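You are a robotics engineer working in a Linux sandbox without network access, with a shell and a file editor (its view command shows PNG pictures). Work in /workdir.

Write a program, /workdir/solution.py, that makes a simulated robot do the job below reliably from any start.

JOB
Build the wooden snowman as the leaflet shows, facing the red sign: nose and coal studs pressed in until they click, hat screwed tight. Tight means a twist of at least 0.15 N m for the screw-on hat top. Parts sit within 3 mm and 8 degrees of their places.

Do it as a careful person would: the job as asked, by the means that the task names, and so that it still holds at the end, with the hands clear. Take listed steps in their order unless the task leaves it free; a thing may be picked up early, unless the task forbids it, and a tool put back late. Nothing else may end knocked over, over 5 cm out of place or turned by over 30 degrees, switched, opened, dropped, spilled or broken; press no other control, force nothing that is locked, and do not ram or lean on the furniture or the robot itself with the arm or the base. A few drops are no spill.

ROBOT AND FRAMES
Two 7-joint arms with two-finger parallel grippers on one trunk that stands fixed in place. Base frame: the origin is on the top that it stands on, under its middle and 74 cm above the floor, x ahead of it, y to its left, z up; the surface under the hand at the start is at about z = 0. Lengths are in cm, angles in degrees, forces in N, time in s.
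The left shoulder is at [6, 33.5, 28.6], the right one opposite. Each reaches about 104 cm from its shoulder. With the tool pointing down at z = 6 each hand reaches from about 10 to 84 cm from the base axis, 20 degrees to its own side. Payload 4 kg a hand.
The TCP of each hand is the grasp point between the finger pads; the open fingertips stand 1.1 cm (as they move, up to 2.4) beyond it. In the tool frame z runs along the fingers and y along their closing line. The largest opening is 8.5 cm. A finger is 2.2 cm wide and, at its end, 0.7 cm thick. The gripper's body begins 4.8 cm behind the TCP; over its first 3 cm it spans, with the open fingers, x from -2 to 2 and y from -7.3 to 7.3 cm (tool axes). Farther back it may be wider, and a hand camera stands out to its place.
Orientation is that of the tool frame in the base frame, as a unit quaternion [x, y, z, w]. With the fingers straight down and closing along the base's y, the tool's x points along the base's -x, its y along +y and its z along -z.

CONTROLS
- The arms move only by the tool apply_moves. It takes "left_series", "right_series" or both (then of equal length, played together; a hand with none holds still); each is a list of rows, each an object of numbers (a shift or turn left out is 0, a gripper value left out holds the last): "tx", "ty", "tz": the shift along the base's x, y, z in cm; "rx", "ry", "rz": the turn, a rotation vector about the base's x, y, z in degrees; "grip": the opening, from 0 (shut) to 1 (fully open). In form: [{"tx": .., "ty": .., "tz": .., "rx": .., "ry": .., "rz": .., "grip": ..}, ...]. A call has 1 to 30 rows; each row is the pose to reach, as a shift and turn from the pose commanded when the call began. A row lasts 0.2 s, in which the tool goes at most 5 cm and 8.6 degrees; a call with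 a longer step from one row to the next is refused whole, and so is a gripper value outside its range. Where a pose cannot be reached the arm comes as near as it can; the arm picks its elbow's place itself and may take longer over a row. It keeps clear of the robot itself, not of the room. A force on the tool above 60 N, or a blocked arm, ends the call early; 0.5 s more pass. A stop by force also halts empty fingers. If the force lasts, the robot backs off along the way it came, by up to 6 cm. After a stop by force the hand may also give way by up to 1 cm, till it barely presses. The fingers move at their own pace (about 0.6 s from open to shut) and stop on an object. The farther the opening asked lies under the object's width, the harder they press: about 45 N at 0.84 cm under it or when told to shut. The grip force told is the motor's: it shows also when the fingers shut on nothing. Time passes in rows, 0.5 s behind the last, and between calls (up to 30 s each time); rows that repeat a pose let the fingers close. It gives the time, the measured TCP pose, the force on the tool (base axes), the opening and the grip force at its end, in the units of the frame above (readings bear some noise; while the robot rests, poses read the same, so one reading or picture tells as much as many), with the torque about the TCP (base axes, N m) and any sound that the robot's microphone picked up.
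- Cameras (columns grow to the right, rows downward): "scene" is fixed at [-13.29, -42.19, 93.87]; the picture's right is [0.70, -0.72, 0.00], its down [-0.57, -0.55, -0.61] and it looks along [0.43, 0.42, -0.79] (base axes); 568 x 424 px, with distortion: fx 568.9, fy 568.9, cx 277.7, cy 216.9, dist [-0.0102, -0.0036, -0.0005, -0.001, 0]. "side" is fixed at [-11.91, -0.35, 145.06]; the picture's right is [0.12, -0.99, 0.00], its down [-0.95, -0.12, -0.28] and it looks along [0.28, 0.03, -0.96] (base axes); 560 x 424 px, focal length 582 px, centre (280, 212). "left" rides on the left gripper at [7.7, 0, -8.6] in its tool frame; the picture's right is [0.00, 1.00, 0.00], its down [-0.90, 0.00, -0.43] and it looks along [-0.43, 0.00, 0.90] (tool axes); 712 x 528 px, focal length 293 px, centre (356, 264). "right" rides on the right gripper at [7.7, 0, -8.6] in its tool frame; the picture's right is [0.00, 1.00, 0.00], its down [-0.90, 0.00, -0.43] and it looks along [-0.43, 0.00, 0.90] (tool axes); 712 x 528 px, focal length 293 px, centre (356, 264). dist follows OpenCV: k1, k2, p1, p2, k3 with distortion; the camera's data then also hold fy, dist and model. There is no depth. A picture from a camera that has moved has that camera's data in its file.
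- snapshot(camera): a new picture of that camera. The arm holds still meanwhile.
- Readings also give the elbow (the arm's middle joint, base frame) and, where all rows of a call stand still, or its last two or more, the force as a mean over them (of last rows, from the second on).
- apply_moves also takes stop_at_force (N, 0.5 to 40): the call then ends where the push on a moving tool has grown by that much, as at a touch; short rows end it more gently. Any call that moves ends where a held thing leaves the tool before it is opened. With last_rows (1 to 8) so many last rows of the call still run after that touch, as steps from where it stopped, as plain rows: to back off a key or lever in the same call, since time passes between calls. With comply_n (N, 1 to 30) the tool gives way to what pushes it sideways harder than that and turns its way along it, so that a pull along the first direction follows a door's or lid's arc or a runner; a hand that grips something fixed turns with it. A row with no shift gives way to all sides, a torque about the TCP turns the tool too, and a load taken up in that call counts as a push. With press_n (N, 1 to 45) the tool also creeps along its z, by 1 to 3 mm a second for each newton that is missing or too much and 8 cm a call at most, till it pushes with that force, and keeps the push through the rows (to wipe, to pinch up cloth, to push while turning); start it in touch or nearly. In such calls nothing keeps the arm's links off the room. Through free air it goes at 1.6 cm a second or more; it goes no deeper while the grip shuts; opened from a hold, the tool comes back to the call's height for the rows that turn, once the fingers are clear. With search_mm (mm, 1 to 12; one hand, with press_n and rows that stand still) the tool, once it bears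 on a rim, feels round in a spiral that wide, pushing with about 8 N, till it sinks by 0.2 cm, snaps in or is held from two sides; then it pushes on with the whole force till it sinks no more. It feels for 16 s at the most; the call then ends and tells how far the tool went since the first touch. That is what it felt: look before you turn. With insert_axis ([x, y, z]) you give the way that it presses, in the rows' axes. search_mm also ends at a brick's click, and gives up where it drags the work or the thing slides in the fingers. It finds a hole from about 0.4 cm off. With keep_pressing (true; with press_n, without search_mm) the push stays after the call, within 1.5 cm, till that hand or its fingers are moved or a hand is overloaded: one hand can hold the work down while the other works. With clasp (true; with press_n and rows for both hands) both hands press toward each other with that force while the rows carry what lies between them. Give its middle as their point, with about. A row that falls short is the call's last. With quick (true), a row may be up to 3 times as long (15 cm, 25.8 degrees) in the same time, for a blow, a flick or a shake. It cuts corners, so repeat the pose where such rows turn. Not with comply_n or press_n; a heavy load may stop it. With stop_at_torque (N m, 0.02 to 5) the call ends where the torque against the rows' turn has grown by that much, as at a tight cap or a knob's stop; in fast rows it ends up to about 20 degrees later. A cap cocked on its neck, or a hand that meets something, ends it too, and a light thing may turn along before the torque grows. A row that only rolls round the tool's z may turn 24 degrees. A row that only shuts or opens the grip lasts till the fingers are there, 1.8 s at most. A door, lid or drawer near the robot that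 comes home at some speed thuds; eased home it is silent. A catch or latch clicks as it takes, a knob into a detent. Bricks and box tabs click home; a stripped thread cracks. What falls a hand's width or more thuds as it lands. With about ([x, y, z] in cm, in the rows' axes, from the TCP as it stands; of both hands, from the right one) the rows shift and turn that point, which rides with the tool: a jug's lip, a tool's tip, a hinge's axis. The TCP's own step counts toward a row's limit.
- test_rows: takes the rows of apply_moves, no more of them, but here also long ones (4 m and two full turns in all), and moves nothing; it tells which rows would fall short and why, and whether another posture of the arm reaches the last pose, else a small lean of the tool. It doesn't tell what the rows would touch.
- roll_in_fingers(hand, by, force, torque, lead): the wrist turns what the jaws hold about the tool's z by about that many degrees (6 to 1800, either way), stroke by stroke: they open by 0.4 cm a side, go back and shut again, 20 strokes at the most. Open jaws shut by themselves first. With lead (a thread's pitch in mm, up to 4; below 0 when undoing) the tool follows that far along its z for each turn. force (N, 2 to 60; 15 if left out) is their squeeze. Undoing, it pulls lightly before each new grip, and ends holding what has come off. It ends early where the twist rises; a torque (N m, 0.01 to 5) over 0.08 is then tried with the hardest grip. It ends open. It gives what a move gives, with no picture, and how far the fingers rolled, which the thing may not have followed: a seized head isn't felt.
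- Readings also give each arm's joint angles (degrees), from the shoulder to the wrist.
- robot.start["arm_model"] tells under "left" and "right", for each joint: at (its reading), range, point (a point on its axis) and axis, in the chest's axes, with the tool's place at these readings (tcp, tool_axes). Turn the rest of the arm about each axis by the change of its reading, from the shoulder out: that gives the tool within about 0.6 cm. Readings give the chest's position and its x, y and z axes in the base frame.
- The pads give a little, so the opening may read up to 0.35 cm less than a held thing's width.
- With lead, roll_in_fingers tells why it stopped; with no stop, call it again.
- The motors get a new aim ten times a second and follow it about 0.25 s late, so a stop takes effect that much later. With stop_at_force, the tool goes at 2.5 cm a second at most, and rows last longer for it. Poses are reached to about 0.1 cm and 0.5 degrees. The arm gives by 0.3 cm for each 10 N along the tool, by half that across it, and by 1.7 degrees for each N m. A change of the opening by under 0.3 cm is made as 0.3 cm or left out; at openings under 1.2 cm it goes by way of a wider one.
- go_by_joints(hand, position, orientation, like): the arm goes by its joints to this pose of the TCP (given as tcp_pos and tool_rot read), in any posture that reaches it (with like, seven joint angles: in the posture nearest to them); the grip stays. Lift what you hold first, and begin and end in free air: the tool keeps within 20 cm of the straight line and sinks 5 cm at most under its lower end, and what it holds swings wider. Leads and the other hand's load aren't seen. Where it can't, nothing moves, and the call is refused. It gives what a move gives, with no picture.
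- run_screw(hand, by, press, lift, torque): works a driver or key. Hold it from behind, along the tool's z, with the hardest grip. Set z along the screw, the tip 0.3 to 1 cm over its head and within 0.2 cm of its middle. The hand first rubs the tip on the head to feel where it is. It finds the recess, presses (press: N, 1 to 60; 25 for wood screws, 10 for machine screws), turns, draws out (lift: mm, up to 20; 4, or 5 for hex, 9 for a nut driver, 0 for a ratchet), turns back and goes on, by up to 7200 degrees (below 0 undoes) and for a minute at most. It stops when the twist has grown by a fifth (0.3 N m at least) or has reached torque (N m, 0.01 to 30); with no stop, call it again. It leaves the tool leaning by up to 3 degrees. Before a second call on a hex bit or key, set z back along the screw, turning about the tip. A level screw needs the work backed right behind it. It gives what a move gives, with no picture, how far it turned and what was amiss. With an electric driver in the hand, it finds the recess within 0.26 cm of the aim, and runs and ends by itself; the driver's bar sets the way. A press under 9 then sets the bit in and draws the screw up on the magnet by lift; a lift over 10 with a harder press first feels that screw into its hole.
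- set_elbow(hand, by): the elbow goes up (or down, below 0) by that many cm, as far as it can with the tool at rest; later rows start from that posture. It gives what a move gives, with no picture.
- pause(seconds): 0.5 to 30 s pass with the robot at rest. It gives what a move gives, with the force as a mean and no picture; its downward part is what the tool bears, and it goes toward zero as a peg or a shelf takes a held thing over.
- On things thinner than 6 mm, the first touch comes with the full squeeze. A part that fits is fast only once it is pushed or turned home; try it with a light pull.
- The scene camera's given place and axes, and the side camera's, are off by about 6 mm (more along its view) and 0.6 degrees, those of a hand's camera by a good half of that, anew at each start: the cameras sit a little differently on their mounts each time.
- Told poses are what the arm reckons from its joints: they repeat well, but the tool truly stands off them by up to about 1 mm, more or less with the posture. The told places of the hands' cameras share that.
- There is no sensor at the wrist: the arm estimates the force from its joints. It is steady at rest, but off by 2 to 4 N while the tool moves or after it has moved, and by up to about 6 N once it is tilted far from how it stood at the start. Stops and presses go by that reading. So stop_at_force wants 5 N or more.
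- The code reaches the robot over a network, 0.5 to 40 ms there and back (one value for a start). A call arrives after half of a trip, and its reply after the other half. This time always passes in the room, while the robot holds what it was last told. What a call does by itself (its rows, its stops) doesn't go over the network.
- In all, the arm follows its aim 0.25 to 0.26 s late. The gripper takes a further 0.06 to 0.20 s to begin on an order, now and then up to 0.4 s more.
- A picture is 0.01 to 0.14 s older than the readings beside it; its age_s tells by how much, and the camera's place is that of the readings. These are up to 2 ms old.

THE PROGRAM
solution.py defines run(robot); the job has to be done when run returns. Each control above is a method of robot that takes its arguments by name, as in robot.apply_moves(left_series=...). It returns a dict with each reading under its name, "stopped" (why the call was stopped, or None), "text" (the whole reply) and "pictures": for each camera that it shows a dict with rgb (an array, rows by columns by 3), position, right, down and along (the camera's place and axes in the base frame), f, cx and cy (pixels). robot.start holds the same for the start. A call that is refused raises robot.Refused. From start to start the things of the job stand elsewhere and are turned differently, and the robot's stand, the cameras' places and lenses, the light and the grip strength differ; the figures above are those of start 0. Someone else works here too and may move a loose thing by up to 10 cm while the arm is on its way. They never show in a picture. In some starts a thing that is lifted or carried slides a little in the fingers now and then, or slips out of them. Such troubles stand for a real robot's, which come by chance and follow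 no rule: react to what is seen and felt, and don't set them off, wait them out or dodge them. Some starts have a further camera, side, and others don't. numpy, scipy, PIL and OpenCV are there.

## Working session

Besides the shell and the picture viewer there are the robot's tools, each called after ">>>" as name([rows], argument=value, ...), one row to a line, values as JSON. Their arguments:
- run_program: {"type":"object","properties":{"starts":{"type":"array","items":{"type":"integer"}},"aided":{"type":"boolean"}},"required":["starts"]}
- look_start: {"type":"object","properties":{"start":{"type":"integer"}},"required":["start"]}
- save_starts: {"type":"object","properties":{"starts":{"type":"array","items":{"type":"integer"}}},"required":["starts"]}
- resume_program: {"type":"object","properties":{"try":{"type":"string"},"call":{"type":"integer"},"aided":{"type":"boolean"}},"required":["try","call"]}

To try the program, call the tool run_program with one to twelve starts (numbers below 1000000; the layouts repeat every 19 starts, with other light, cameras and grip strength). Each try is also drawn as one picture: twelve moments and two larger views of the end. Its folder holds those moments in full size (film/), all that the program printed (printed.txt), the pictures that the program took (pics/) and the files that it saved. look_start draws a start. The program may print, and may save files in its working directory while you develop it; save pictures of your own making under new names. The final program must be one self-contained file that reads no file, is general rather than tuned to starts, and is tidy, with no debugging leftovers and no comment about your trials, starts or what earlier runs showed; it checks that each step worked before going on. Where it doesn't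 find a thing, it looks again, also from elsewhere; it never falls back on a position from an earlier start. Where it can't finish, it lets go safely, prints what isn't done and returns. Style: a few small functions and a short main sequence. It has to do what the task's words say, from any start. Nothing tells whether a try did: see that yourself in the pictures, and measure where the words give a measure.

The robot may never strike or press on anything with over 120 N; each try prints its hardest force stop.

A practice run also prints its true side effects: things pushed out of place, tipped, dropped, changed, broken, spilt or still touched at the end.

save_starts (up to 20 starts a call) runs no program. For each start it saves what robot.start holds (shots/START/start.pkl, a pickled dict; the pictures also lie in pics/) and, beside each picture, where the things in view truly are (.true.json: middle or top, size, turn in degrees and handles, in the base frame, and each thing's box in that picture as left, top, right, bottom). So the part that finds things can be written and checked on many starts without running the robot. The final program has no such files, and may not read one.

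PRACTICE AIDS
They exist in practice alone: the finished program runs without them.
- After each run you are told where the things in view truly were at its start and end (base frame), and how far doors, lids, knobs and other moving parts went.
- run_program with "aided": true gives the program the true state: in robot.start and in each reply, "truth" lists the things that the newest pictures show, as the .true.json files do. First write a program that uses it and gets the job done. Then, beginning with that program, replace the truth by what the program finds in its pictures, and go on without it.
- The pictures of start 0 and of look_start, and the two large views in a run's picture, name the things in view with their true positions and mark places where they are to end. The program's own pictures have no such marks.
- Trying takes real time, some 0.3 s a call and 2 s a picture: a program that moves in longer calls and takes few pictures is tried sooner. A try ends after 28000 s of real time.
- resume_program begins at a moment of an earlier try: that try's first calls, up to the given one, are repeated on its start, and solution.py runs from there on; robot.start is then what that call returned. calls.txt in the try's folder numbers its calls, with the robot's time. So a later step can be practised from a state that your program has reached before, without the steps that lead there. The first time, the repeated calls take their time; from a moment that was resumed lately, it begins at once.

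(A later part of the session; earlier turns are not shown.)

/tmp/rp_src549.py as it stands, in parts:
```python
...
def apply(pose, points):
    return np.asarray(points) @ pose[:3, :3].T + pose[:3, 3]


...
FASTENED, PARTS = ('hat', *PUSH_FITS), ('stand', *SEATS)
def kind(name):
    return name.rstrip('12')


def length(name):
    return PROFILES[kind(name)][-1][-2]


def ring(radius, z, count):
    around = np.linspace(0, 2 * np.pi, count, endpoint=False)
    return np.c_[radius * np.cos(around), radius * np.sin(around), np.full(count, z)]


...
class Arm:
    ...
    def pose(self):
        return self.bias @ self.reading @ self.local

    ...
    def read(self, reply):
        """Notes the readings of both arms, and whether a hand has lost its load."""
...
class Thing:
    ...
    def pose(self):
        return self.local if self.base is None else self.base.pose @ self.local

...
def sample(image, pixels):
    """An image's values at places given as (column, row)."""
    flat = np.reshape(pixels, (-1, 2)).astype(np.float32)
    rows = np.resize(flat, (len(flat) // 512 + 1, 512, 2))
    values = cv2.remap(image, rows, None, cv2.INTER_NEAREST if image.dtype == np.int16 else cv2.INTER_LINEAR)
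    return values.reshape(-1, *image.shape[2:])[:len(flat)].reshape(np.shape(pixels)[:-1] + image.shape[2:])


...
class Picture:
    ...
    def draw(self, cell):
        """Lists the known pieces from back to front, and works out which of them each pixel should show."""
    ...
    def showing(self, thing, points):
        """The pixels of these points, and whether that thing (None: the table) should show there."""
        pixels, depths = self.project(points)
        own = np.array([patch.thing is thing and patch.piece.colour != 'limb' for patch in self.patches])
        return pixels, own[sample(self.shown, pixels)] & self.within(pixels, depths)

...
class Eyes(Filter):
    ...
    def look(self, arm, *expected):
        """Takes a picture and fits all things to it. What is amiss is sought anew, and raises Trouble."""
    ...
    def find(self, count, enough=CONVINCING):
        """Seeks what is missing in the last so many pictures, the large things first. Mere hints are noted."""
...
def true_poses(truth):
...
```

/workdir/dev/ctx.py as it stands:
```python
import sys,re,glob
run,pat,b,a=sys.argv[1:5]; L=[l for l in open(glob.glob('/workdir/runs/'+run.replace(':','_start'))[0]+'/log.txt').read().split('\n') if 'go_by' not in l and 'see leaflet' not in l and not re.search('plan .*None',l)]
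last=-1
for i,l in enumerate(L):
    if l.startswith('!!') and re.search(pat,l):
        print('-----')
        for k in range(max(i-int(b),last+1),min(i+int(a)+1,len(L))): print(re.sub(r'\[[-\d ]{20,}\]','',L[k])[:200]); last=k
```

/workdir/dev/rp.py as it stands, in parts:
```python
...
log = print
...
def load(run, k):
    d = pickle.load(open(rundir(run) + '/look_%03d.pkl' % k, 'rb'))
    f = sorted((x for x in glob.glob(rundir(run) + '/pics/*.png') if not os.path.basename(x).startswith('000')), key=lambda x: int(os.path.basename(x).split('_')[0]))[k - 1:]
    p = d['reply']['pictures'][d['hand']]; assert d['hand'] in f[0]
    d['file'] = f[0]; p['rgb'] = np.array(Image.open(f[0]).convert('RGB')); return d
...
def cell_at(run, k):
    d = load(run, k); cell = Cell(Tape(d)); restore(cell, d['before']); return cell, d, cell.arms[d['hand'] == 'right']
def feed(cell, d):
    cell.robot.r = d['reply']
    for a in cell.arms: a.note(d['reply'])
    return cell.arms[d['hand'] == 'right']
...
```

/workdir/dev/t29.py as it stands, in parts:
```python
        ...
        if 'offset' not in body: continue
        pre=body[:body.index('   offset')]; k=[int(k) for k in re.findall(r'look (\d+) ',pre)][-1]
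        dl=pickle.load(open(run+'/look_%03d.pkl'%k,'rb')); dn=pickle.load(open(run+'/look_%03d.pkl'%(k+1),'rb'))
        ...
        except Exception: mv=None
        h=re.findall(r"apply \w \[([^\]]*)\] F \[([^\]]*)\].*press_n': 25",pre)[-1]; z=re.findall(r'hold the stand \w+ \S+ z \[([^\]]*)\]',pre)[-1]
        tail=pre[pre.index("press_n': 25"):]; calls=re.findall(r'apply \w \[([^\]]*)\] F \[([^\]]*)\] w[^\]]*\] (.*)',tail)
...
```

```bash
cd /workdir/dev; export OMP_NUM_THREADS=1; cat > t33.py <<'E'
from rp import *
import re
for f in sorted(glob.glob('/workdir/runs/02[0-9]_*/log.txt')):
    L=open(f).read(); run=f[:-8]
    for m in re.finditer(r'!! \w+ the part slipped',L):
        pre=L[:m.start()]; name=re.findall(r'>> (?:take|insert|put_down) (\w+)',pre)[-1]
        at=np.array(re.findall(r's (?:go_by|apply) \w \[([^\]]*)\]',pre)[-1].split(),float)
        took=np.array(re.findall(r'plan '+name+r' \[([^\]]*)\]',pre)[-1].split(),float)
        n=len(re.findall(r's go_by',pre[pre.rindex('>> take'):].split('>> ')[-1]))
        ks=[int(k) for k in re.findall(r'look (\d+) ',L[m.end():])[:10]]; got=None
        for k in ks:
            try: T=true_poses(pickle.load(open(run+'/look_%03d.pkl'%k,'rb'))['reply']['truth'])
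            except Exception: continue
            C=[t for nn,_,t in T if nn==kind(name) and t['centre'][2]<(10 if name=='stand' else 3.4)]
            if C: got=min(C,key=lambda t:norm(np.array(t['centre'])[:2]-at[:2])); break
        print(run[-12:].replace('start',''),name.ljust(6),'from',took[:2].round(),'hop',n,'at',at.round(),'->',got and (got['centre'],got['tilt'], round(float(norm(np.array(got['centre'])[:2]-at[:2])))))
E
python t33.py; cd ..; python dev/ctx.py 029:416 'broom' 4 0 | grep -v 'see stand' | cut -c1-150
```

```text
/021_13 head   from [31. 36.] hop 2 at [31. 36.  6.] -> ([34.9, 33.4, 2.0], 22, 4)
021_200 head   from [31. 33.] hop 2 at [31. 36.  7.] -> ([31.3, 35.6, 2.1], 55, 0)
022_300 big    from [34. -6.] hop 4 at [30.  1. 21.] -> ([31.7, -2.7, 2.9], 89, 4)
022_300 brim   from [ 18. -40.] hop 1 at [ 25. -35.  10.] -> ([23.0, -36.5, 0.6], 0, 3)
022_303 stud1  from [44. 13.] hop 6 at [42. 12.  6.] -> ([45.8, 15.2, 1.0], 180, 5)
026_312 stud1  from [21. -8.] hop 6 at [14.  5.  9.] -> ([13.5, 9.5, 0.7], 90, 4)
026_316 big    from [37. 30.] hop 3 at [44. 22. 17.] -> ([66.5, 27.7, 2.9], 49, 23)
026_321 big    from [23. 26.] hop 5 at [32.  9. 25.] -> ([43.6, 41.6, 2.7], 90, 35)
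027_313 stand  from [33.  7.] hop 8 at [33.  7. 22.] -> ([33.0, 7.0, 9.3], 0, 0)
027_318 tree   from [ 46. -34.] hop 8 at [44. 29. 14.] -> ([46.3, 36.0, 1.2], 106, 7)
027_330 twig1  from [ 41. -12.] hop 1 at [ 41. -12.  14.] -> ([39.0, -14.5, 2.3], 84, 3)
029_407 head   from [30. 26.] hop 2 at [37. 39.  6.] -> ([48.2, 44.1, 1.9], 90, 12)
029_407 big    from [20. 26.] hop 1 at [20. 24.  8.] -> ([19.3, 26.4, 2.7], 90, 2)
029_412 twig2  from [41. -4.] hop 2 at [42. -0. 15.] -> ([44.0, -0.6, 1.7], 115, 2)
029_413 tree   from [24. -7.] hop 10 at [ 23. -10.   7.] -> ([21.2, -10.0, 1.2], 106, 2)
029_413 twig2  from [ 35. -16.] hop 8 at [39. -3. 26.] -> ([44.8, 17.2, 0.6], 85, 21)
-----
[692] look 112 right broom
     see broom * 1 0.30 0.00 29 0.86
   locate broom 2.6 1.3
     err broom[0.01 0.13 0.  ]0
!! take not where it should be: broom
-----
   way to the broom right 0.81 z [ 0.    0.34 -0.94] x [0.   0.94 0.34]
[695] look 113 right broom
     see broom * 1 0.30 0.00 29 1.00
   locate broom 2.0 0.7
!! take not where it should be: broom
-----
     err stand[-0.04 -0.    0.02]0 broom*[-0.03  0.09 -1.59]6
[752] look 124 left
     refit head 0.40
     err broom*[-0.02  0.11 -1.63]6
!! insert the broom has shifted in the fingers
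-----
[768] look 128 left
     refit broom 0.23
     see broom  1 0.15 0.38 56 0.39
     err broom*[-0.48  0.69 -3.23]-8
!! insert the broom has shifted in the fingers
-----
[785] look 130 left
     refit broom 0.17
     see broom  1 0.15 0.48 55 0.24
     err broom*[-0.01  0.09 -0.92]19
!! insert not where it should be: broom
```

```bash
cd /workdir/dev; cat t8.py; grep -c . dry.py; ls ../runs/*/look_006.pkl | wc -l
```

```text
from rp import *
for run in sys.argv[1:]:
    cell,d,arm=cell_at(run,1)
    for k in range(1,7):
        d=load(run,k); cell.eyes.look(feed(cell,d))
    log=lambda *a: print(*a[1:],end=' | ')
    import rp; rp.log=log
    cell.eyes.find(6); print(); print({n:(round(float(norm(e[0])),2),round(float(e[1]))) for n,e in errors(cell,d['reply']['truth']).items()}, cell.eyes.lost)
    for n in ('stud1','nose','hat','twig1','scarf','brim'): print(locate(cell,cell.eyes.pictures[-6:],n,False).pose[:3,3])
    print()
84
60
```

```bash
cd /workdir/dev; export OMP_NUM_THREADS=1; cat > t34.py <<'E'
import rp
from rp import *
rp.log=lambda *a:None
def share(pictures,at,r):
    n=s=0
    for p in pictures:
        px,bare=p.showing(None,at*(X+Y)+ring(r,0,12)); n+=bare.sum(); s+=(bare*sample(p.like['table'],px)/255).sum()
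    return (s+3)/(n+3)
runs=sorted(p[:-13] for p in glob.glob('/workdir/runs/02[2-9]*/look_006.pkl'))[int(sys.argv[2])::2]; out=[]
for run in runs:
    try:
        cell,d,arm=cell_at(run,1)
        for k in range(1,7): d=load(run,k); cell.eyes.look(feed(cell,d))
    except Exception as e: print(run,'skip',repr(e)[:50]); continue
    rec={}; old=rp.locate
    def loc(cell,pictures,name,handled):
        f=old(cell,pictures,name,handled)
        if f.pose is not None:
            at=apply(f.pose,length(name)/2*Z) if name in PARTS else f.pose[:3,3]
            rec[name]=(f.merit,at,[share(pictures,at,r) for r in (2.5,3.5,4.5)])
        return f
    rp.locate=loc; cell.eyes.find(6); first=dict(rec); pics=cell.eyes.pictures[-6:]
    for p in pics: p.draw(cell)
    rec={}
    for n in ('nose','stud1','hat','scarf','brim','twig1','tree','broom'): loc(cell,pics,n,False)
    rp.locate=old
    T=[t for k in range(1,7) for t in true_poses(load(run,k)['reply']['truth'])]
    out.append((run[-12:],first,rec,[(n,np.array(t['centre'])) for n,_,t in T],list(cell.things)))
pickle.dump(out,open('/tmp/t34_%s_%s.pkl'%(sys.argv[1],sys.argv[2]),'wb'))
E
cat > t35.py <<'E'
import pickle,sys,numpy as np
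np.set_printoptions(precision=2,suppress=True,linewidth=200)
R=sum([pickle.load(open('/tmp/t34_%s_%d.pkl'%(sys.argv[1],i),'rb')) for i in (0,1)],[]); print(len(R))
for n in 'stand big middle head brim scarf hat tree broom twig1 twig2 nose stud1 stud2'.split():
    good=[];bad=[]
    for run,first,rec,T,have in R:
        for src,tag in ((first,'1'),(rec,'2')):
            if n in src:
                m,at,s=src[n]; e=min([np.linalg.norm(at-c) for k,c in T if k==n.rstrip('12')]+[99])
                (good if e<1.5 and tag=='1' else bad).append((m,*s,*at[:2],int(run[-3:].strip('t_r')),int(tag)))
    g=np.array(good); print(n,len(g),'merit',np.percentile(g[:,0],[0,5,50]),'share min',g[:,1:4].min(0),'5%',np.percentile(g[:,1:4],5,axis=0))
    for b in sorted(bad,reverse=True)[:4 if n=='nose' else 1]:
        if b[0]>1.3: print('     false',np.array(b))
E
(python t34.py a 0 > /tmp/o0 2>&1 &); time python t34.py a 1; sleep 25; cat /tmp/o0; python t35.py a
```

```text
Still running in the background as job /tmp/bash_jobs.1000/b3a3add1b5fc (pid 599).
```

```bash
cat /tmp/bash_jobs.1000/b3a3add1b5fc/rc 2>/dev/null; tail -c 5000 /tmp/bash_jobs.1000/b3a3add1b5fc/stdout; tail -c 1000 /tmp/bash_jobs.1000/b3a3add1b5fc/stderr; ps aux | grep t34 | head; wc -l /workdir/src/*
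```

```text
agent      627  0.0  0.0   4320  2660 ?        S    00:18   0:00 grep t34
   85 /workdir/src/a_geom.py
  146 /workdir/src/b_robot.py
  122 /workdir/src/c_kit.py
   96 /workdir/src/d_arm.py
   61 /workdir/src/e_cell.py
  229 /workdir/src/f_1look.py
  174 /workdir/src/f_2find.py
  235 /workdir/src/f_3eyes.py
  284 /workdir/src/g_plan.py
  497 /workdir/src/h_job.py
 1929 total
```

```bash
cd /workdir/src; cat f_2find.py
```

```text
# ---------------------------------------------------------------- finding things

COMPASS = ring(1, 0, 12)[:, :2].T
ALONG = np.array([[.17], [.5], [.83]])
Find = namedtuple('Find', 'merit pose base', defaults=[None])
CONVINCING = 2.5


def sketch(name, floor):
    """A thing's rough look above a height on its axis: one piece for each colour, the widest first."""
    shape, pieces = SHAPES[kind(name)], []
    for colour in dict.fromkeys(piece.colour for piece in shape if piece.colour in COLOURS):
        points = np.vstack([piece.points for piece in shape if piece.colour == colour])
        points = points[np.unique(np.argmax(points @ np.r_[BEAD, apply(turn(Z, 22), BEAD)].T, axis=0))]
        pieces.append(Piece(colour, np.maximum(points, [-np.inf, -np.inf, floor])))
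    return sorted(pieces, key=lambda piece: -np.ptp(piece.points[:, 0]))


def agreement(pictures, pieces, poses, play):
    """For each pose: how much of its outline has the right colour inside and not outside."""
    seen, right = np.full(len(poses), 1e-6), np.zeros(len(poses))
    for colour, points, _ in pieces:
        points = carried(poses, points)
        middle = (points.max(1) + points.min(1))[:, None, None] / 2
        for picture in pictures:
            extremes = np.argmax(picture.project(points)[0] @ COMPASS, axis=1)
            corners = np.take_along_axis(points, extremes[..., None], 1)[:, :, None]
            sides, sight = np.roll(corners, -1, 1) - corners, picture.eye - middle
            scale, out = picture.focus / norm(sight, axis=-1), np.cross(unit(sight), sides)
            rim, weight, out = corners + ALONG * sides, norm(out, axis=-1) * scale / len(ALONG), unit(out)
            room = ((corners - middle) * out).sum(-1)
            margin = play * np.minimum(room, 6) + 1.1 / scale
            inner, usable = picture.evidence(colour, rim - np.minimum(margin, room)[..., None] * out)
            outer, also = picture.evidence(colour, rim + margin[..., None] * out)
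            weight = weight * usable * also
            seen, right = seen + weight.sum((1, 2)), right + (weight * inner * (1 - outer)).sum((1, 2))
    return (right / seen - 0.25) * seen ** 0.4


def best_guess(judge, guesses, spread, posed):
    """Breeds from the guesses whose poses are judged best, with ever less play."""
    chance = np.random.default_rng(len(guesses))
    for play in np.geomspace(0.45, 0.05, 11):
        merit = judge(posed(guesses), play)
        order = np.argsort(-merit)
        best = Find(merit[order[0]], posed(guesses[order[:1]])[0])
        guesses = np.tile(guesses[np.resize(order, 16)], (10, 1))
        guesses[16:] += chance.normal(0, 2 * play, guesses[16:].shape) * spread
    return best


def ground(cell, places):
    """The height of what a thing would rest on there."""
    level = np.zeros(len(places))
    if 'stand' in cell.things:
        level[norm(places[:, :2] - cell.things['stand'].pose[:2, 3], axis=1) < DISC] = PLATE
    if 'board' in cell.things:
        level[(abs(apply(inv(cell.things['board'].pose), places)[:, :2]) < [10.5, 5.2]).all(1)] = PLATE
    return level


def blobs(pictures, colour, points, size):
    """The indices of the points where the pictures show that colour, but not all round it."""
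    def vote(places):
        like, usable = np.swapaxes([picture.evidence(colour, places) for picture in pictures], 0, 1)
        return (like * usable).sum(0) / (usable.sum(0) + 0.3)
    votes = vote(points)
    likely = np.flatnonzero(votes > 0.3)
    votes = votes[likely] - vote(points[likely, None] + ring(0.9 * size, 0, 6)).mean(1)
    return likely[np.argsort(-votes)[:min((votes > 0.2).sum(), 100)]]


def resting(cell, pictures, name, tilt):
    """The best pose that the pictures offer for a thing that rests at about that tilt."""
    standing_in = kind(name) in ON_BOARD and not tilt
    pieces = sketch(name, SEATS[name].depth if standing_in else 0)
    colour, points, _ = pieces[name == 'brim' and not tilt]
    middle, size = points.mean(0), np.ptp(pieces[0].points[:, 0])

    def posed(guesses):
        return shift(guesses[:, :3]) @ grounded(name, turn(Z, guesses[:, 3]) @ turn(Y, guesses[:, 4]) @ shift(-middle))

    step = min(0.3 * size, 3)
    places = block(np.arange(-3, 70, step), np.arange(-62, 62, step), 0)
    places[:, 2] = 0.4 if standing_in else ground(cell, places) * (name in SEATS)
    places = places[blobs(pictures, colour, places + apply(posed(np.array([[0, 0, 0, 0, tilt]]))[0], middle), size)]
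    lying = tilt % 180 > 0
    yaws = range(-120, -59, 10) if name == 'leaflet' else range(0, 360, 20) if lying or name not in SEATS else [180]
    guesses = np.array([[*place, yaw, tilt] for place in places for yaw in yaws])
    if not len(guesses):
        return Find(0, None)
    spread = step / 2, step / 2, 0, 10 * (len(yaws) > 1), 4 * lying
    judge = partial(agreement, pictures, pieces)
    find = best_guess(judge, guesses, spread, posed)
    if name == 'stand':
        find = best_guess(judge, block(*find.pose[:2, 3], 0, range(0, 360, 5), 0), (.3, .3, 0, 5, 0), posed)
    return find._replace(merit=find.merit * (1.1 if tilt == FALLS.get(kind(name), [0])[0] else 1))


def seated(cell, pictures, name):
    """The best pose that the pictures offer for a part on its rod or in its hole."""
    def posed(guesses):
        return cell.seat(name) @ shift(abs(guesses[:, :1]) * Z) @ turn(X, guesses[:, 1]) @ turn(Y, guesses[:, 2])
    loose = name not in ON_ROD
    judge = partial(agreement, pictures, sketch(name, loose * SEATS[name].depth))
    find = best_guess(judge, block(np.arange(0, 1, 0.2), 0, 0), [0.15, 5 * loose, 5 * loose], posed)
    return find._replace(merit=1.2 * find.merit, base=cell.things[SEATS[name].base])


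def gripped(pictures, part):
    """The best pose in the hand that the pictures offer for a part that has slid between the fingers."""
    def posed(guesses):
        return part.base.pose @ shift(guesses[:, :3]) @ turn(Y, guesses[:, 3]) @ part.local
    judge = partial(agreement, pictures, sketch(part.name, 0))
    find = best_guess(judge, block(range(-5, 6), 0, range(-6, 5), (-30, 0, 30)), (.5, 0, .5, 12), posed)
    return inv(part.base.pose) @ find.pose


def locate(cell, pictures, name, handled):
    finds = [resting(cell, pictures, name, tilt) for tilt in FALLS.get(kind(name), [0])]
    if handled and name in SEATS and SEATS[name].base in cell.things:
        finds.append(seated(cell, pictures, name))
    log('   locate', name, *['%.1f' % f.merit for f in finds])  # DEBUG
    return max(finds, key=lambda find: find.merit)


def darkness(pictures, ball, poses):
    """For each pose of a ball and each of its marks: how plainly a hole shows there; below 0 where none does."""
    marks = SHAPES[ball.name][1:]
    places = carried(poses, np.array([mark.points.mean(0) for mark in marks]))
    outward, total = np.array([mark.facing for mark in marks]) @ poses[:, :3, :3].swapaxes(1, 2), 0
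    for picture in pictures:
        pixels, own = picture.showing(ball, places)
        scale = picture.focus / norm(picture.eye - places[0, 0])
        middle, around = (cv2.GaussianBlur(picture.like['hole'] / np.float32(255), (0, 0), cm * scale) for cm in (0.12, 0.45))
        facing = np.clip(4 * (unit(picture.eye - places) * outward).sum(-1) - 1.2, 0, 1)
        total += own * facing * (sample(middle - around, pixels) - 0.22)
    return total


def orientation(pictures, ball):
    """A ball's pose by its marks, an upright one if in doubt; and whether any other front fits them plainly worse."""
    half, around = BALLS[ball.name][1] / 2 * Z, range(0, 360, 10)
    searches = [(block(range(0, 360, 4), tilt, 0), [2, 0, 0]) for tilt in (0, 180)]
    searches = searches[:1] if ball.base else searches + [(block(around, range(25, 156, 10), around), [5, 5, 5])]

    def posed(guesses):
        first, tilt, last = guesses.T
        return shift(apply(ball.pose, half)) @ turn(Z, first) @ turn(Y, tilt) @ turn(Z, last) @ shift(-half)

    def best(barred_front):
        def judge(poses, _):
            merit = darkness(pictures, ball, poses).sum(1)
            return merit + (poses[:, 2, 2] > 0.999) * (0.2 * merit + 0.15) - 9 * (poses[:, :3, 0] @ barred_front > 0.85)
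        return max((best_guess(judge, *each, posed) for each in searches), key=lambda find: find.merit)

    find = best(np.zeros(3))
    rival = best(find.pose[:3, 0])
    log('   orient', ball.name, '%.2f %.2f' % (find.merit, rival.merit), darkness(pictures, ball, find.pose[None])[0])  # DEBUG
    return find.pose, find.merit > rival.merit + 0.12


def clutter(cell, pictures):
    """Spheres for the wall behind the leaflet, and for places that show neither bare table nor a known thing."""
    places, seen, bare = block(range(14, 71, 2), range(-72, 73, 2), 0), False, False
    for picture in pictures:
        picture.draw(cell)
        pixels, open_table = picture.showing(None, places[:, None] + ring(1.2, 0, 5))
        seen |= open_table.all(1)
        bare |= (open_table * sample(picture.like['table'], pixels)).max(1) > 12
    taken = places[seen & ~bare]
    taken = taken[np.unique(taken // 4, axis=0, return_index=True)[1]]
    wall = apply(cell.things['leaflet'].pose, 18 * Y) if 'leaflet' in cell.things else 48 * X
    return np.r_[np.c_[taken + 4 * Z, np.full(len(taken), 4)], [[*wall + 1000 * X + 30 * Z, 1000]]]
```

```bash
cd /workdir/src; cat h_job.py
```

```text
# ---------------------------------------------------------------- looking about

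def survey(cell):
    """Looks over the whole table from above, each time from other places, and finds what is missing."""
    for arm in sorted(cell.arms, key=is_parked):
        for x, y in ((38, 28), (14, 28), (24, 2)):
            point = [x, y * SIDE[arm.hand], 0] + cell.chance.normal(0, 1 + 60 * cell.daring, 3) * (X + Y)
            cell.eyes.look(view(cell, point, Z - 0.25 * X, 42, [arm]))
    cell.eyes.find(6)
    cell.clutter = clutter(cell, cell.eyes.pictures[-6:])


def search(cell, name):
    """Looks for a thing from two sides where it was last; failing that, everywhere."""
    if name in cell.eyes.lost and PICTURES_NEEDED.get(name, 1) <= 2 and cell.setbacks[name] % 3 < 2:
        point = cell.eyes.lost[name] * (X + Y) + 3 * Z
        for side in (1, -1):
            cell.eyes.look(view(cell, point, [-0.4, 0.5 * side, 1], 23 if name in PUSH_FITS else 32))
        del cell.eyes.lost[name]
        cell.eyes.find(2, max(0.7 - 0.1 * cell.setbacks[name], 0.4) * CONVINCING)
    else:
        survey(cell)
    if name not in cell.things:
        raise Trouble(f'the {kind(name)} is not in sight')


def face(cell, name):
    """Looks at a ball from its front, going round it till the front shows; tells whether it did."""
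    ball = cell.things[name]
    front = ball.pose[:3, 0] * (X + Y) if ball.base else -X
    for count, yaw in enumerate((0, 100, -100, 180), 1):
        middle = apply(ball.pose, BALLS[name][1] / 2 * Z)
        cell.eyes.look(view(cell, middle, apply(turn(Z, yaw), front) + 0.55 * Z, 21), name)
        if cell.eyes.orient(ball, count):
            return True
    if ball.base:
        straighten(cell, name)
        raise Trouble(f'the front of the {name} ball is not in sight')
    return False


def inspect(cell, name):
    """Measures the finished snowman anew, from its front and from both sides."""
    cell.eyes.stir(*SEATS)
    for yaw, distance in ((-60, 27), (0, 27), (60, 27), (20, 40)):
        pose = cell.things[name].pose @ turn(Z, yaw)
        cell.eyes.look(view(cell, apply(pose, 10 * Z), pose[:3, 0] + 0.6 * Z, distance), *SEATS)
    cell.inspected = True


# ---------------------------------------------------------------- taking and putting down

def widths_of(arm):
    return arm.width, arm.width + LOOSE


def plan_delivery(cell, part, goal):
    """The best way for a held part to a goal; its index is that of the roll."""
    arm, rolls = part.base, ROLLS if goal.any_roll else ROLLS[:1]
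    paths, costs = delivering(cell, arm, goal.pose @ rolls @ inv(part.local), goal)
    return best_way(cell, paths, widths_of(arm), costs=costs, arms=[arm])


def close_in(arm, tool, name):
    """Brings open fingers round a part, feeling for what may be in the way."""
    arm.move(tool @ shift(0, 0, (inv(tool) @ arm.pose)[2, 3] + 1))
    if not arm.move(tool, touch=12):
        raise Trouble(f'something is in the way to the {kind(name)}')
    arm.move(tool)


def take(cell, name, plan):
    """Looks at a part from just before it, grips it and lifts it."""
    (way, grip, hold), part = plan, cell.things[name]
    arm = reach(cell, way, min(hold.width + SPARE, OPEN), f'to the {kind(name)}')
    planned, lift = part.pose @ grip, lift_of(part)
    cell.eyes.look(arm, name)
    if differ(part.pose @ grip, planned, 0.8, 10):
        raise Trouble(f'the {kind(name)} does not lie as it seemed to')
    close_in(arm, part.pose @ grip, name)
    arm.fingers(0)
    if abs(arm.width - hold.width) > 0.4:
        cell.eyes.forget(name)
        raise Trouble(f'the fingers missed the {kind(name)}')
    arm.held_width, arm.way_out, arm.course, arm.attempts = arm.width, None, [], 0
    local = inv(arm.pose) @ part.pose
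    cell.fastened.discard(name)
    cell.eyes.put(name, arm, shift(-apply(local, hold.height * Z)[1] * Y) @ local, cell.eyes.roll_doubt(part) < 15)
    arm.step(lift, speed=5)


def handiness(cell, name, spots):
    """How good places are for a part to lie in: with room all round, near, and easy to reach."""
    others = [thing.body() for thing in cell.things.values() if thing.name != name]
    spheres = np.vstack([TRUNK, cell.clutter, [[*cell.site[:3, 3], DISC + 4]]] + others)
    spheres = spheres[spheres[:, 2] < 12]
    room = (norm(spots[:, None, :2] - spheres[:, :2], axis=-1) - spheres[:, 3]).min(1)
    cramped = np.maximum(29 - norm(abs(spots[:, :2]) - shoulder('left')[:2], axis=1), 0)
    merit = np.minimum(room, 8) - 2 * np.maximum(3.5 - room, 0) - 0.3 * cramped - abs(spots[:, :2] - [30, -5]) @ [0.1, 0.06]
    return merit - 0.06 * norm(spots - cell.things[name].pose[:3, 3], axis=1) + cell.chance.normal(0, 0.3, len(spots))


def rests(cell, name):
    """Goals for putting a part down, the better ones first; if it is due, first those that it can be fetched from."""
    if name == 'stand':
        return [Goal(cell.site @ shift(0.05 * Z), LIFT * Z, False)]
    spots, goals = block(range(25 if name in BALLS else 16, 44, 3), range(-36, 40, 3), 0), []
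    spots = spots[np.argsort(-handiness(cell, name, spots))]
    now = round(angle(cell.things[name].pose[:3, 2], Z), -1)
    tilts = *sorted(RESTS[kind(name)], key=lambda tilt: abs(tilt - now) * (name not in ON_ROD)), now
    for tilt, (attempt, drop) in itertools.product(dict.fromkeys(tilts), enumerate(6 * [0.05] + 3 * [0.4] + 3 * [0.9])):
        yaw = cell.chance.uniform(0, 360) if tilt else 180
        pose = shift(spots[int(attempt ** 1.6)]) @ turn(Z, yaw) @ turn(Y, tilt) @ shift(-HOLDS[kind(name)][0].height * Z)
        goals.append(Goal(grounded(name, pose, drop), LIFT * Z, bool(tilt or attempt or name not in BALLS)))
    due = all(map(cell.is_seated, list(SEATS)[:list(SEATS).index(name)])) and 'stand' in cell.things
    return itertools.chain((goal for goal in goals if due and plan_fetch(cell, Thing(name, None, goal.pose))), goals)


def put_down(cell, name, *preferred):
    part = cell.things[name]
    arm = part.base
    for goal in itertools.chain(preferred, rests(cell, name)):
        way = plan_delivery(cell, part, goal)
        if way:
            break
    reach(cell, way, widths_of(arm)[1], f'to put the {kind(name)} down')
    arm.move(shift(-0.25 * Z) @ way.path[-1], touch=7)
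    cell.eyes.put(name, None, grounded(name, part.pose), roll_known=False)
    back_out(cell, arm)
    cell.eyes.look(view(cell, part.pose[:3, 3], Z - 0.4 * X, 32 if name == 'stand' else 22), name)


def nudge(cell, name):
    """Pushes a loose part a little way toward more room, with shut fingers."""
    part, ways = cell.things[name], []
    body, floor, tools = part.body(), lowest(name, part.pose), VIEWS[48:] @ shift(0, 0, -fingertip(0))
    middle = np.r_[body[:, :2].mean(0), floor]
    tools[:, 2, 3] += 0.25 - hand_gaps(tools, 0, TRUNK)[1].min(1)
    for push in ring(1, 0, 12) if name in SEATS and part.base is None else ():
        behind = ((middle - body[:, :3]) @ push + body[:, 3]).max() + 1.6
        starts, stroke = shift(middle - behind * push) @ tools, (behind + 4) * push
        paths = np.concatenate([approach(starts, -4 * starts[:, :3, 2]), approach(starts, stroke)[:, ::-1]], 1)
        paths = paths[hand_gaps(starts, 0, body)[0].min(1) > 0.2]
        cost = -0.1 * handiness(cell, name, middle[None] + 6 * push)[0]
        ways += [best_way(cell, paths, [0], [name], cost)] if len(paths) else []
    way = best_of(filter(None, ways))
    arm = reach(cell, way, 0, f'to get at the {kind(name)}')
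    cell.eyes.look(arm, name)
    cell.eyes.forget(name)
    if arm.move(way.path[0] @ shift(4 * Z), touch=8):
        arm.move(way.path[-1], touch=8)
    arm.way_out = arm.pose[:3, 3] - 4 * arm.pose[:3, 2], 0


def set_aside(cell, name):
    """Moves a part to where it's out of the way or easier to take."""
    for goal in rests(cell, name):
        plan = plan_transfer(cell, cell.things[name], goal, HOLDS[kind(name)])
        if plan:
            take(cell, name, plan)
            return put_down(cell, name, goal)
    nudge(cell, name)
    raise Trouble(f'the {kind(name)} could not be gripped as it lay')


# ---------------------------------------------------------------- building

MOST_ATTEMPTS = 3


def stop_gap(name):
    """How far from its seat a part's straight way in ends."""
    return 0.75 if name == 'hat' else 0.2 if name in ('tree', *PUSH_FITS) else 0.05


def seat_goal(cell, name, spare):
    """A part's goal that much short of the end of its way in."""
    seat, gap = cell.seat(name), stop_gap(name) + spare
    way = (SEATS[name].depth + 2.2 - gap) * seat[:3, 2]
    return Goal(seat @ shift(gap * Z), way, name not in BALLS, SEATS[name].base in BALLS)


def plan_fetch(cell, part):
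    return plan_transfer(cell, part, seat_goal(cell, part.name, 0.1), HOLDS[kind(part.name)][:1])


def is_accessible(cell, name, skip):
    """Whether a hand has room at a part's seat once these things are gone."""
    hold, goal, pose = HOLDS[kind(name)][0], seat_goal(cell, name, 0.1), grounded(name, turn(Y, RESTS[kind(name)][0]))
    arounds = [around for tilt in hold.tilts if (around := grips(name, pose, hold, tilt)) is not None]
    return any(delivery_merit(cell, arm, around, goal, hold, skip).max() > 0.3 for around in arounds for arm in cell.arms)


def loose_parts(cell, place):
    """The parts that lie loose, and how far they are from a place, the nearest first."""
    gaps = {name: (norm(thing.body()[:, :2] - place[:2], axis=1) - thing.body()[:, 3]).min()
            for name, thing in cell.things.items() if name in SEATS and thing.base is None}
    return dict(sorted(gaps.items(), key=lambda item: item[1]))


def in_the_way(cell, site):
    """The loose parts that lie where the stand and the fingers need room; a tall one needs more."""
    return [name for name, gap in loose_parts(cell, site[:3, 3]).items()
            if gap < DISC + 1 + cell.things[name].body()[:, 2].max()]


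def choose_site(cell, name):
    """Settles where the stand is to be: turned a little to the right arm, with room for a hand on either side."""
    trial, stand = copy.copy(cell), Thing(name, None, SAME)
    trial.things = {each: thing for each, thing in cell.things.items() if each not in PARTS}
    fixed = np.vstack([cell.clutter] + [thing.body() for thing in trial.things.values()])
    trial.things.update({each: Thing(each, stand, SEATS[each].pose) for each in ON_ROD}, stand=stand)

    def merit(site):
        room = (norm(fixed[:, :2] - site[:2, 3], axis=1) - fixed[:, 3]).min() - DISC
        return min(room, 5) - len(in_the_way(cell, site)) - abs(site[:2, 3] - [32, 14]) @ [0.3, 0.1]

    sites = sorted(shift(block(range(26, 38), range(2, 25), 0)), key=merit, reverse=True)
    for site, yaw in itertools.product(sites, (200, 190, 210)):
        cell.site = stand.local = site @ turn(Z, yaw)
        if all(is_accessible(trial, each, ()) for each in PUSH_FITS):
            return
    cell.site = sites[0] @ turn(Z, 200)


def set_up(cell, name):
    """Clears the stand's site, then moves the stand there."""
    blocking = in_the_way(cell, cell.site)
    set_aside(cell, blocking[0] if blocking else name)


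def hindrance(cell, name):
    """The part that has to be moved before one can be fetched: a loose one that bars its seat, else that part itself."""
    loose = [name] + [each for each in loose_parts(cell, cell.site[:3, 3]) if each != name]
    return next((each for count, each in enumerate(loose, 1) if is_accessible(cell, name, loose[:count])), name)


def fetch(cell, name):
    """Takes a part so that it can go to its seat; where no grip allows that, it is first laid elsewhere."""
    known = name not in BALLS or cell.eyes.roll_doubt(cell.things[name]) < 15 or face(cell, name)
    plan = (known or cell.setbacks[name] % 2 == 0) and plan_fetch(cell, cell.things[name])
    if not plan and cell.eyes.swap(name):
        plan = plan_fetch(cell, cell.things[name])
    if plan:
        return take(cell, name, plan)
    cell.setbacks[name] += 1
    set_aside(cell, hindrance(cell, name))


def line_up(cell, name, aim):
    """Brings a held part just before its rod or hole, watched from the side by the other hand."""
    part, depth, seat = cell.things[name], SEATS[name].depth, cell.seat(name)
    arm, planned = part.base, aim(depth)
    beyond = apply(seat, [1, 1, 0] * (inv(seat) @ arm.pose)[:3, 2]) - seat[:3, 3]
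    sides = np.outer([1, -1], arm.pose[:3, 1]) + beyond + 0.22 * (Z + seat[:3, 2])
    helper = view(cell, apply(seat, (depth + 1) * Z), sides, 25)
    cell.eyes.unsettle(part)
    for gap in (1.4, 0.7, 0.25):
        cell.eyes.look(helper, SEATS[name].base)
        cell.eyes.look(arm)
        if differ(aim(depth), planned, 1.2, 9):
            raise Trouble(f'the {kind(name)} has shifted in the fingers')
        arm.move(aim(depth + gap), speed=5)


def slide_in(cell, name, aim):
    """Moves a part that is lined up to its seat. On a rim that takes the push it feels for the way in."""
    part, axis = cell.things[name], cell.seat(name)[:3, 2]
    arm, end = part.base, stop_gap(name)

    def left():
        return (part.pose[:3, 3] - cell.seat(name)[:3, 3]) @ axis - end

    free = arm.move(aim(max(SEATS[name].depth - 1.4, end)), touch=8)
    if name != 'hat' and not free and left() > 0.3:
        arm.press(-axis, 9, search_mm=3.5)
    elif name in PUSH_FITS:
        arm.press(-axis, 9)
    for _ in range(6 if name in ON_ROD else 3):
        if left() < 0.2 or name == 'hat' or arm.step(-left() * axis, touch=10):
            break


def confirm(cell, name, watcher, arm, grip):
    """Sees that a part has stayed where it was let go. One that lies on a finger instead is caught, to be laid down."""
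    try:
        cell.eyes.look(watcher, name)
    except Trouble:
        arm.fingers(0)
        if arm.width > 0.4:
            arm.held_width, arm.attempts = arm.width, MOST_ATTEMPTS
            cell.eyes.put(name, arm, grip)
        raise


def insert(cell, name):
    """Puts a held part on its rod or into its hole, lets go, and sees that it is there."""
    part, seat, end = cell.things[name], SEATS[name], stop_gap(name)
    arm, helper = part.base, cell.other(part.base)
    way, arm.attempts = plan_delivery(cell, part, seat_goal(cell, name, 0.4)), arm.attempts + 1
    if way is None or arm.attempts > MOST_ATTEMPTS:
        return put_down(cell, name)

    def aim(gap):
        return cell.seat(name) @ shift(gap * Z) @ ROLLS[way.index] @ inv(part.local)

    reach(cell, way, widths_of(arm)[1], f'to the place of the {kind(name)}')
    line_up(cell, name, aim)
    if seat.base in BALLS:
        hold_stand(cell, helper)
    slide_in(cell, name, aim)
    if seat.base not in BALLS:
        cell.eyes.stir(name)
        cell.eyes.look(helper)
    offset = inv(cell.seat(name)) @ part.pose
    log('   offset', offset[:3, 3], '%.1f' % angle(offset[:3, 2], Z))  # DEBUG
    if norm(offset[:3, 3] - end * Z) > 0.45:
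        raise Trouble(f'the {kind(name)} did not go in')
    if name == 'hat':
        hold_stand(cell, helper)
        arm.roll(360, TIGHT)
    grip, rest = part.local, shift(np.clip(offset[2, 3], 0, 1) * (name in FASTENED) * Z) @ turn(Z, heading(offset[:, 0]))
    cell.eyes.put(name, cell.things[seat.base], seat.pose @ rest, roll_known=False)
    back_out(cell, arm)
    back_out(cell, helper)
    cell.eyes.stir(*BALLS if name == 'brim' else ())
    if name != 'hat':
        confirm(cell, name, helper if seat.base == 'stand' else arm, arm, grip)


def straighten(cell, name):
    """Turns a ball on the rod toward the sign."""
    ball, hold = cell.things[name], HOLDS[name][0]
    back = turn(Z, -np.clip(heading(ball.local[:, 0]), -50, 50))
    around = np.concatenate([shift(hold.height * Z) @ ROLLS[::2] @ lean(0, tilt) for tilt in (0, 42, -57, -70, -85)])
    around = around @ shift(0, 0, 1 - fingertip(hold.width))
    before, after = ball.pose @ around, ball.pose @ back @ around
    paths = np.concatenate([approach(before, -6 * before[:, :3, 2]), approach(after, -6 * after[:, :3, 2])[:, ::-1]], 1)
    way = best_way(cell, paths, (hold.width, hold.width + SPARE), [name])
    arm = reach(cell, way, hold.width + SPARE, f'to turn the {name} ball')
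    cell.eyes.look(arm, name)
    close_in(arm, ball.pose @ around[way.index], name)
    arm.fingers(0)
    arm.move(ball.pose @ back @ around[way.index])
    arm.way_out = way.path[-1, :3, 3], hold.width + SPARE
    cell.eyes.put(name, ball.base, ball.local @ back)
    back_out(cell, arm)
    cell.eyes.stir(*BALLS)


def click_in(cell, name):
    """Pinches a stud or the nose home against the back of its ball."""
    ball = cell.things[SEATS[name].base]
    radius, height = BALLS[ball.name]
    span = 2 * radius + length(name) - SEATS[name].depth
    around = np.array([lean(yaw, tilt) for yaw in (90, -90) for tilt in range(-50, -91, -8)])
    around = shift(span / 2 + 0.1 - radius, 0, height / 2) @ around @ shift(0, 0, 0.9 - fingertip(span))
    tools = ball.pose @ around
    way = best_way(cell, approach(tools, -6 * tools[:, :3, 2]), (span, OPEN), [ball.name, name])
    arm = reach(cell, way, OPEN, f'to press the {kind(name)} in')
    cell.eyes.look(arm, name)
    close_in(arm, ball.pose @ around[way.index], name)
    for width in (span + 0.1, span - 0.3, 0):
        arm.fingers(width)
        if arm.reply.get('heard'):
            break
    home = arm.reply.get('heard') == 'snap' and arm.width < span + 0.2 or -0.25 < arm.width - span < 0.05
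    if home:
        cell.fastened.add(name)
        cell.eyes.put(name, ball, SEATS[name].pose)
    back_out(cell, arm)
    cell.eyes.stir()
    cell.eyes.look(arm, name)
    if not home:
        raise Trouble(f'the {kind(name)} did not click')


def hold_stand(cell, arm):
    """Presses the stand to the table with the edge of shut fingers: by the hat once that is tight, else by the disc."""
    on_disc = [turn(Z, yaw) @ shift(6.1, 0, PLATE) @ lean(aside, tilt)
               for yaw in range(30, 360, 30) for aside in (-30, 0, 30) for tilt in (-48, -60)]
    on_hat = [SEATS['hat'].pose @ shift(length('hat') * Z) @ lean(yaw, tilt)
              for yaw in range(0, 360, 15) for tilt in (-50, -35, -20, 0, 20, 35)]
    tools = cell.things['stand'].pose @ shift(0.4 * Z) @ np.array(on_disc + on_hat * ('hat' in cell.fastened))
    tools = tools @ shift(np.outer(np.sign(tools[:, 2, 0].round(1)), PAD * X) - fingertip(0) * Z)
    way = best_way(cell, approach(tools, -4 * tools[:, :3, 2]), [0], costs=tools[:, 2, 3] < 10, arms=[arm])
    reach(cell, way, 0, 'to hold the stand')
    arm.move(way.path[-1], touch=8)
    arm.lean_on(38 if way.index >= len(on_disc) else 25)


def screw_tight(cell, name):
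    """One hand holds the stand while the other screws the hat down."""
    hat, hold = cell.things[name], HOLDS[name][0]
    around = grips(name, hat.pose, hold, 0)
    way = best_way(cell, approach(hat.pose @ around, 5 * Z), (hold.width, hold.width + SPARE), [name])
    arm = reach(cell, way, hold.width + SPARE, 'to the hat')
    hold_stand(cell, cell.other(arm))
    cell.eyes.stir()
    cell.eyes.look(arm, name)
    close_in(arm, hat.pose @ around[way.index], name)
    tight = any(arm.roll(900, TIGHT) for _ in range(4))
    cell.eyes.put(name, hat.base, SEATS[name].pose)
    back_out(cell, arm)
    back_out(cell, cell.other(arm))
    cell.eyes.stir()
    cell.eyes.look(view(cell, hat.pose[:3, 3], 0.3 * Z - X, 22), name)
    if not tight:
        raise Trouble('the hat is not tight')
    cell.fastened.add(name)


# ---------------------------------------------------------------- the job

MOST_STEPS, MOST_SETBACKS = 160, 10


def is_off(part):
    """Whether a seated part is farther from its place than is allowed."""
    offset = part.offset()
    return norm(offset[:3, 3]) > 0.28 or angle(offset[:3, 2], Z) > 7.5


def need(cell, name):
    """The action that a part needs next; None if it is done."""
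    part = cell.things.get(name)
    if part is None:
        return search
    if name == 'stand':
        if cell.site is None:
            return choose_site
        return set_up if part.base or differ(part.pose, cell.site, 1.5, 10) and not cell.is_seated('big') else None
    if not cell.is_seated(name):
        return insert if part.base else fetch
    if name in BALLS and not cell.is_seated('hat'):
        return face if cell.eyes.roll_doubt(part) > 2.5 else straighten if abs(heading(part.local[:, 0])) > 3 else None
    if name in FASTENED and (name not in cell.fastened or is_off(part)):
        return screw_tight if name == 'hat' else click_in
    return fetch if name not in ON_ROD and is_off(part) else None


def next_step(cell):
    """The leaflet's next step, unless a hand has to be emptied or something lost has to be found first."""
    steps = [(action, name) for name in PARTS if (action := need(cell, name))]
    if steps and (steps[0][0] is insert or 'stand' not in cell.things):
        return steps[0]
    unload = [(put_down, cell.load(arm).name) for arm in cell.arms if cell.load(arm)]
    seek = [(search, name) for name in THINGS if cell.eyes.is_missing(name) and cell.setbacks[name] < 3]
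    return next(iter(unload + seek + steps + [(inspect, 'stand')] * (not cell.inspected)), None)


def let_go(cell):
    """Notes what has slipped out of the fingers, and gets the hands out of tight places."""
    for arm in cell.arms:
        if cell.load(arm) and arm.held_width is None:
            cell.eyes.forget(cell.load(arm).name)
            arm.fingers(arm.width + 1)
    for arm in sorted(cell.arms, key=lambda arm: arm.leaning):
        back_out(cell, arm)


def build(cell):
    """Takes step after step till all is done, or till one part has failed too often."""
    name = 'stand'
    for _ in range(MOST_STEPS):
        try:
            let_go(cell)
            step = next_step(cell)
            if step is None or cell.setbacks[step[1]] >= MOST_SETBACKS:
                return
            action, name = step
            cell.inspected, cell.daring = False, 0.02 * cell.setbacks[name]
            action(cell, name)
        except (Trouble, cell.robot.Refused) as trouble:
            print(f'{name}: {trouble}')
            cell.setbacks[name] += 1
            cell.eyes.stir(name)


def clear_away(cell):
    """Puts down what the hands still hold, and parks the arms."""
    for arm in 4 * cell.arms:
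        try:
            let_go(cell)
            if cell.load(arm):
                put_down(cell, cell.load(arm).name)
            park(cell, arm)
        except (Trouble, cell.robot.Refused) as trouble:
            print(trouble)


def run(robot):
    cell = Cell(robot)
    build(cell)
    clear_away(cell)
    undone = [name for name in PARTS if need(cell, name)]
    print(f'not done: {", ".join(undone)}' if undone else 'the snowman is built')
```

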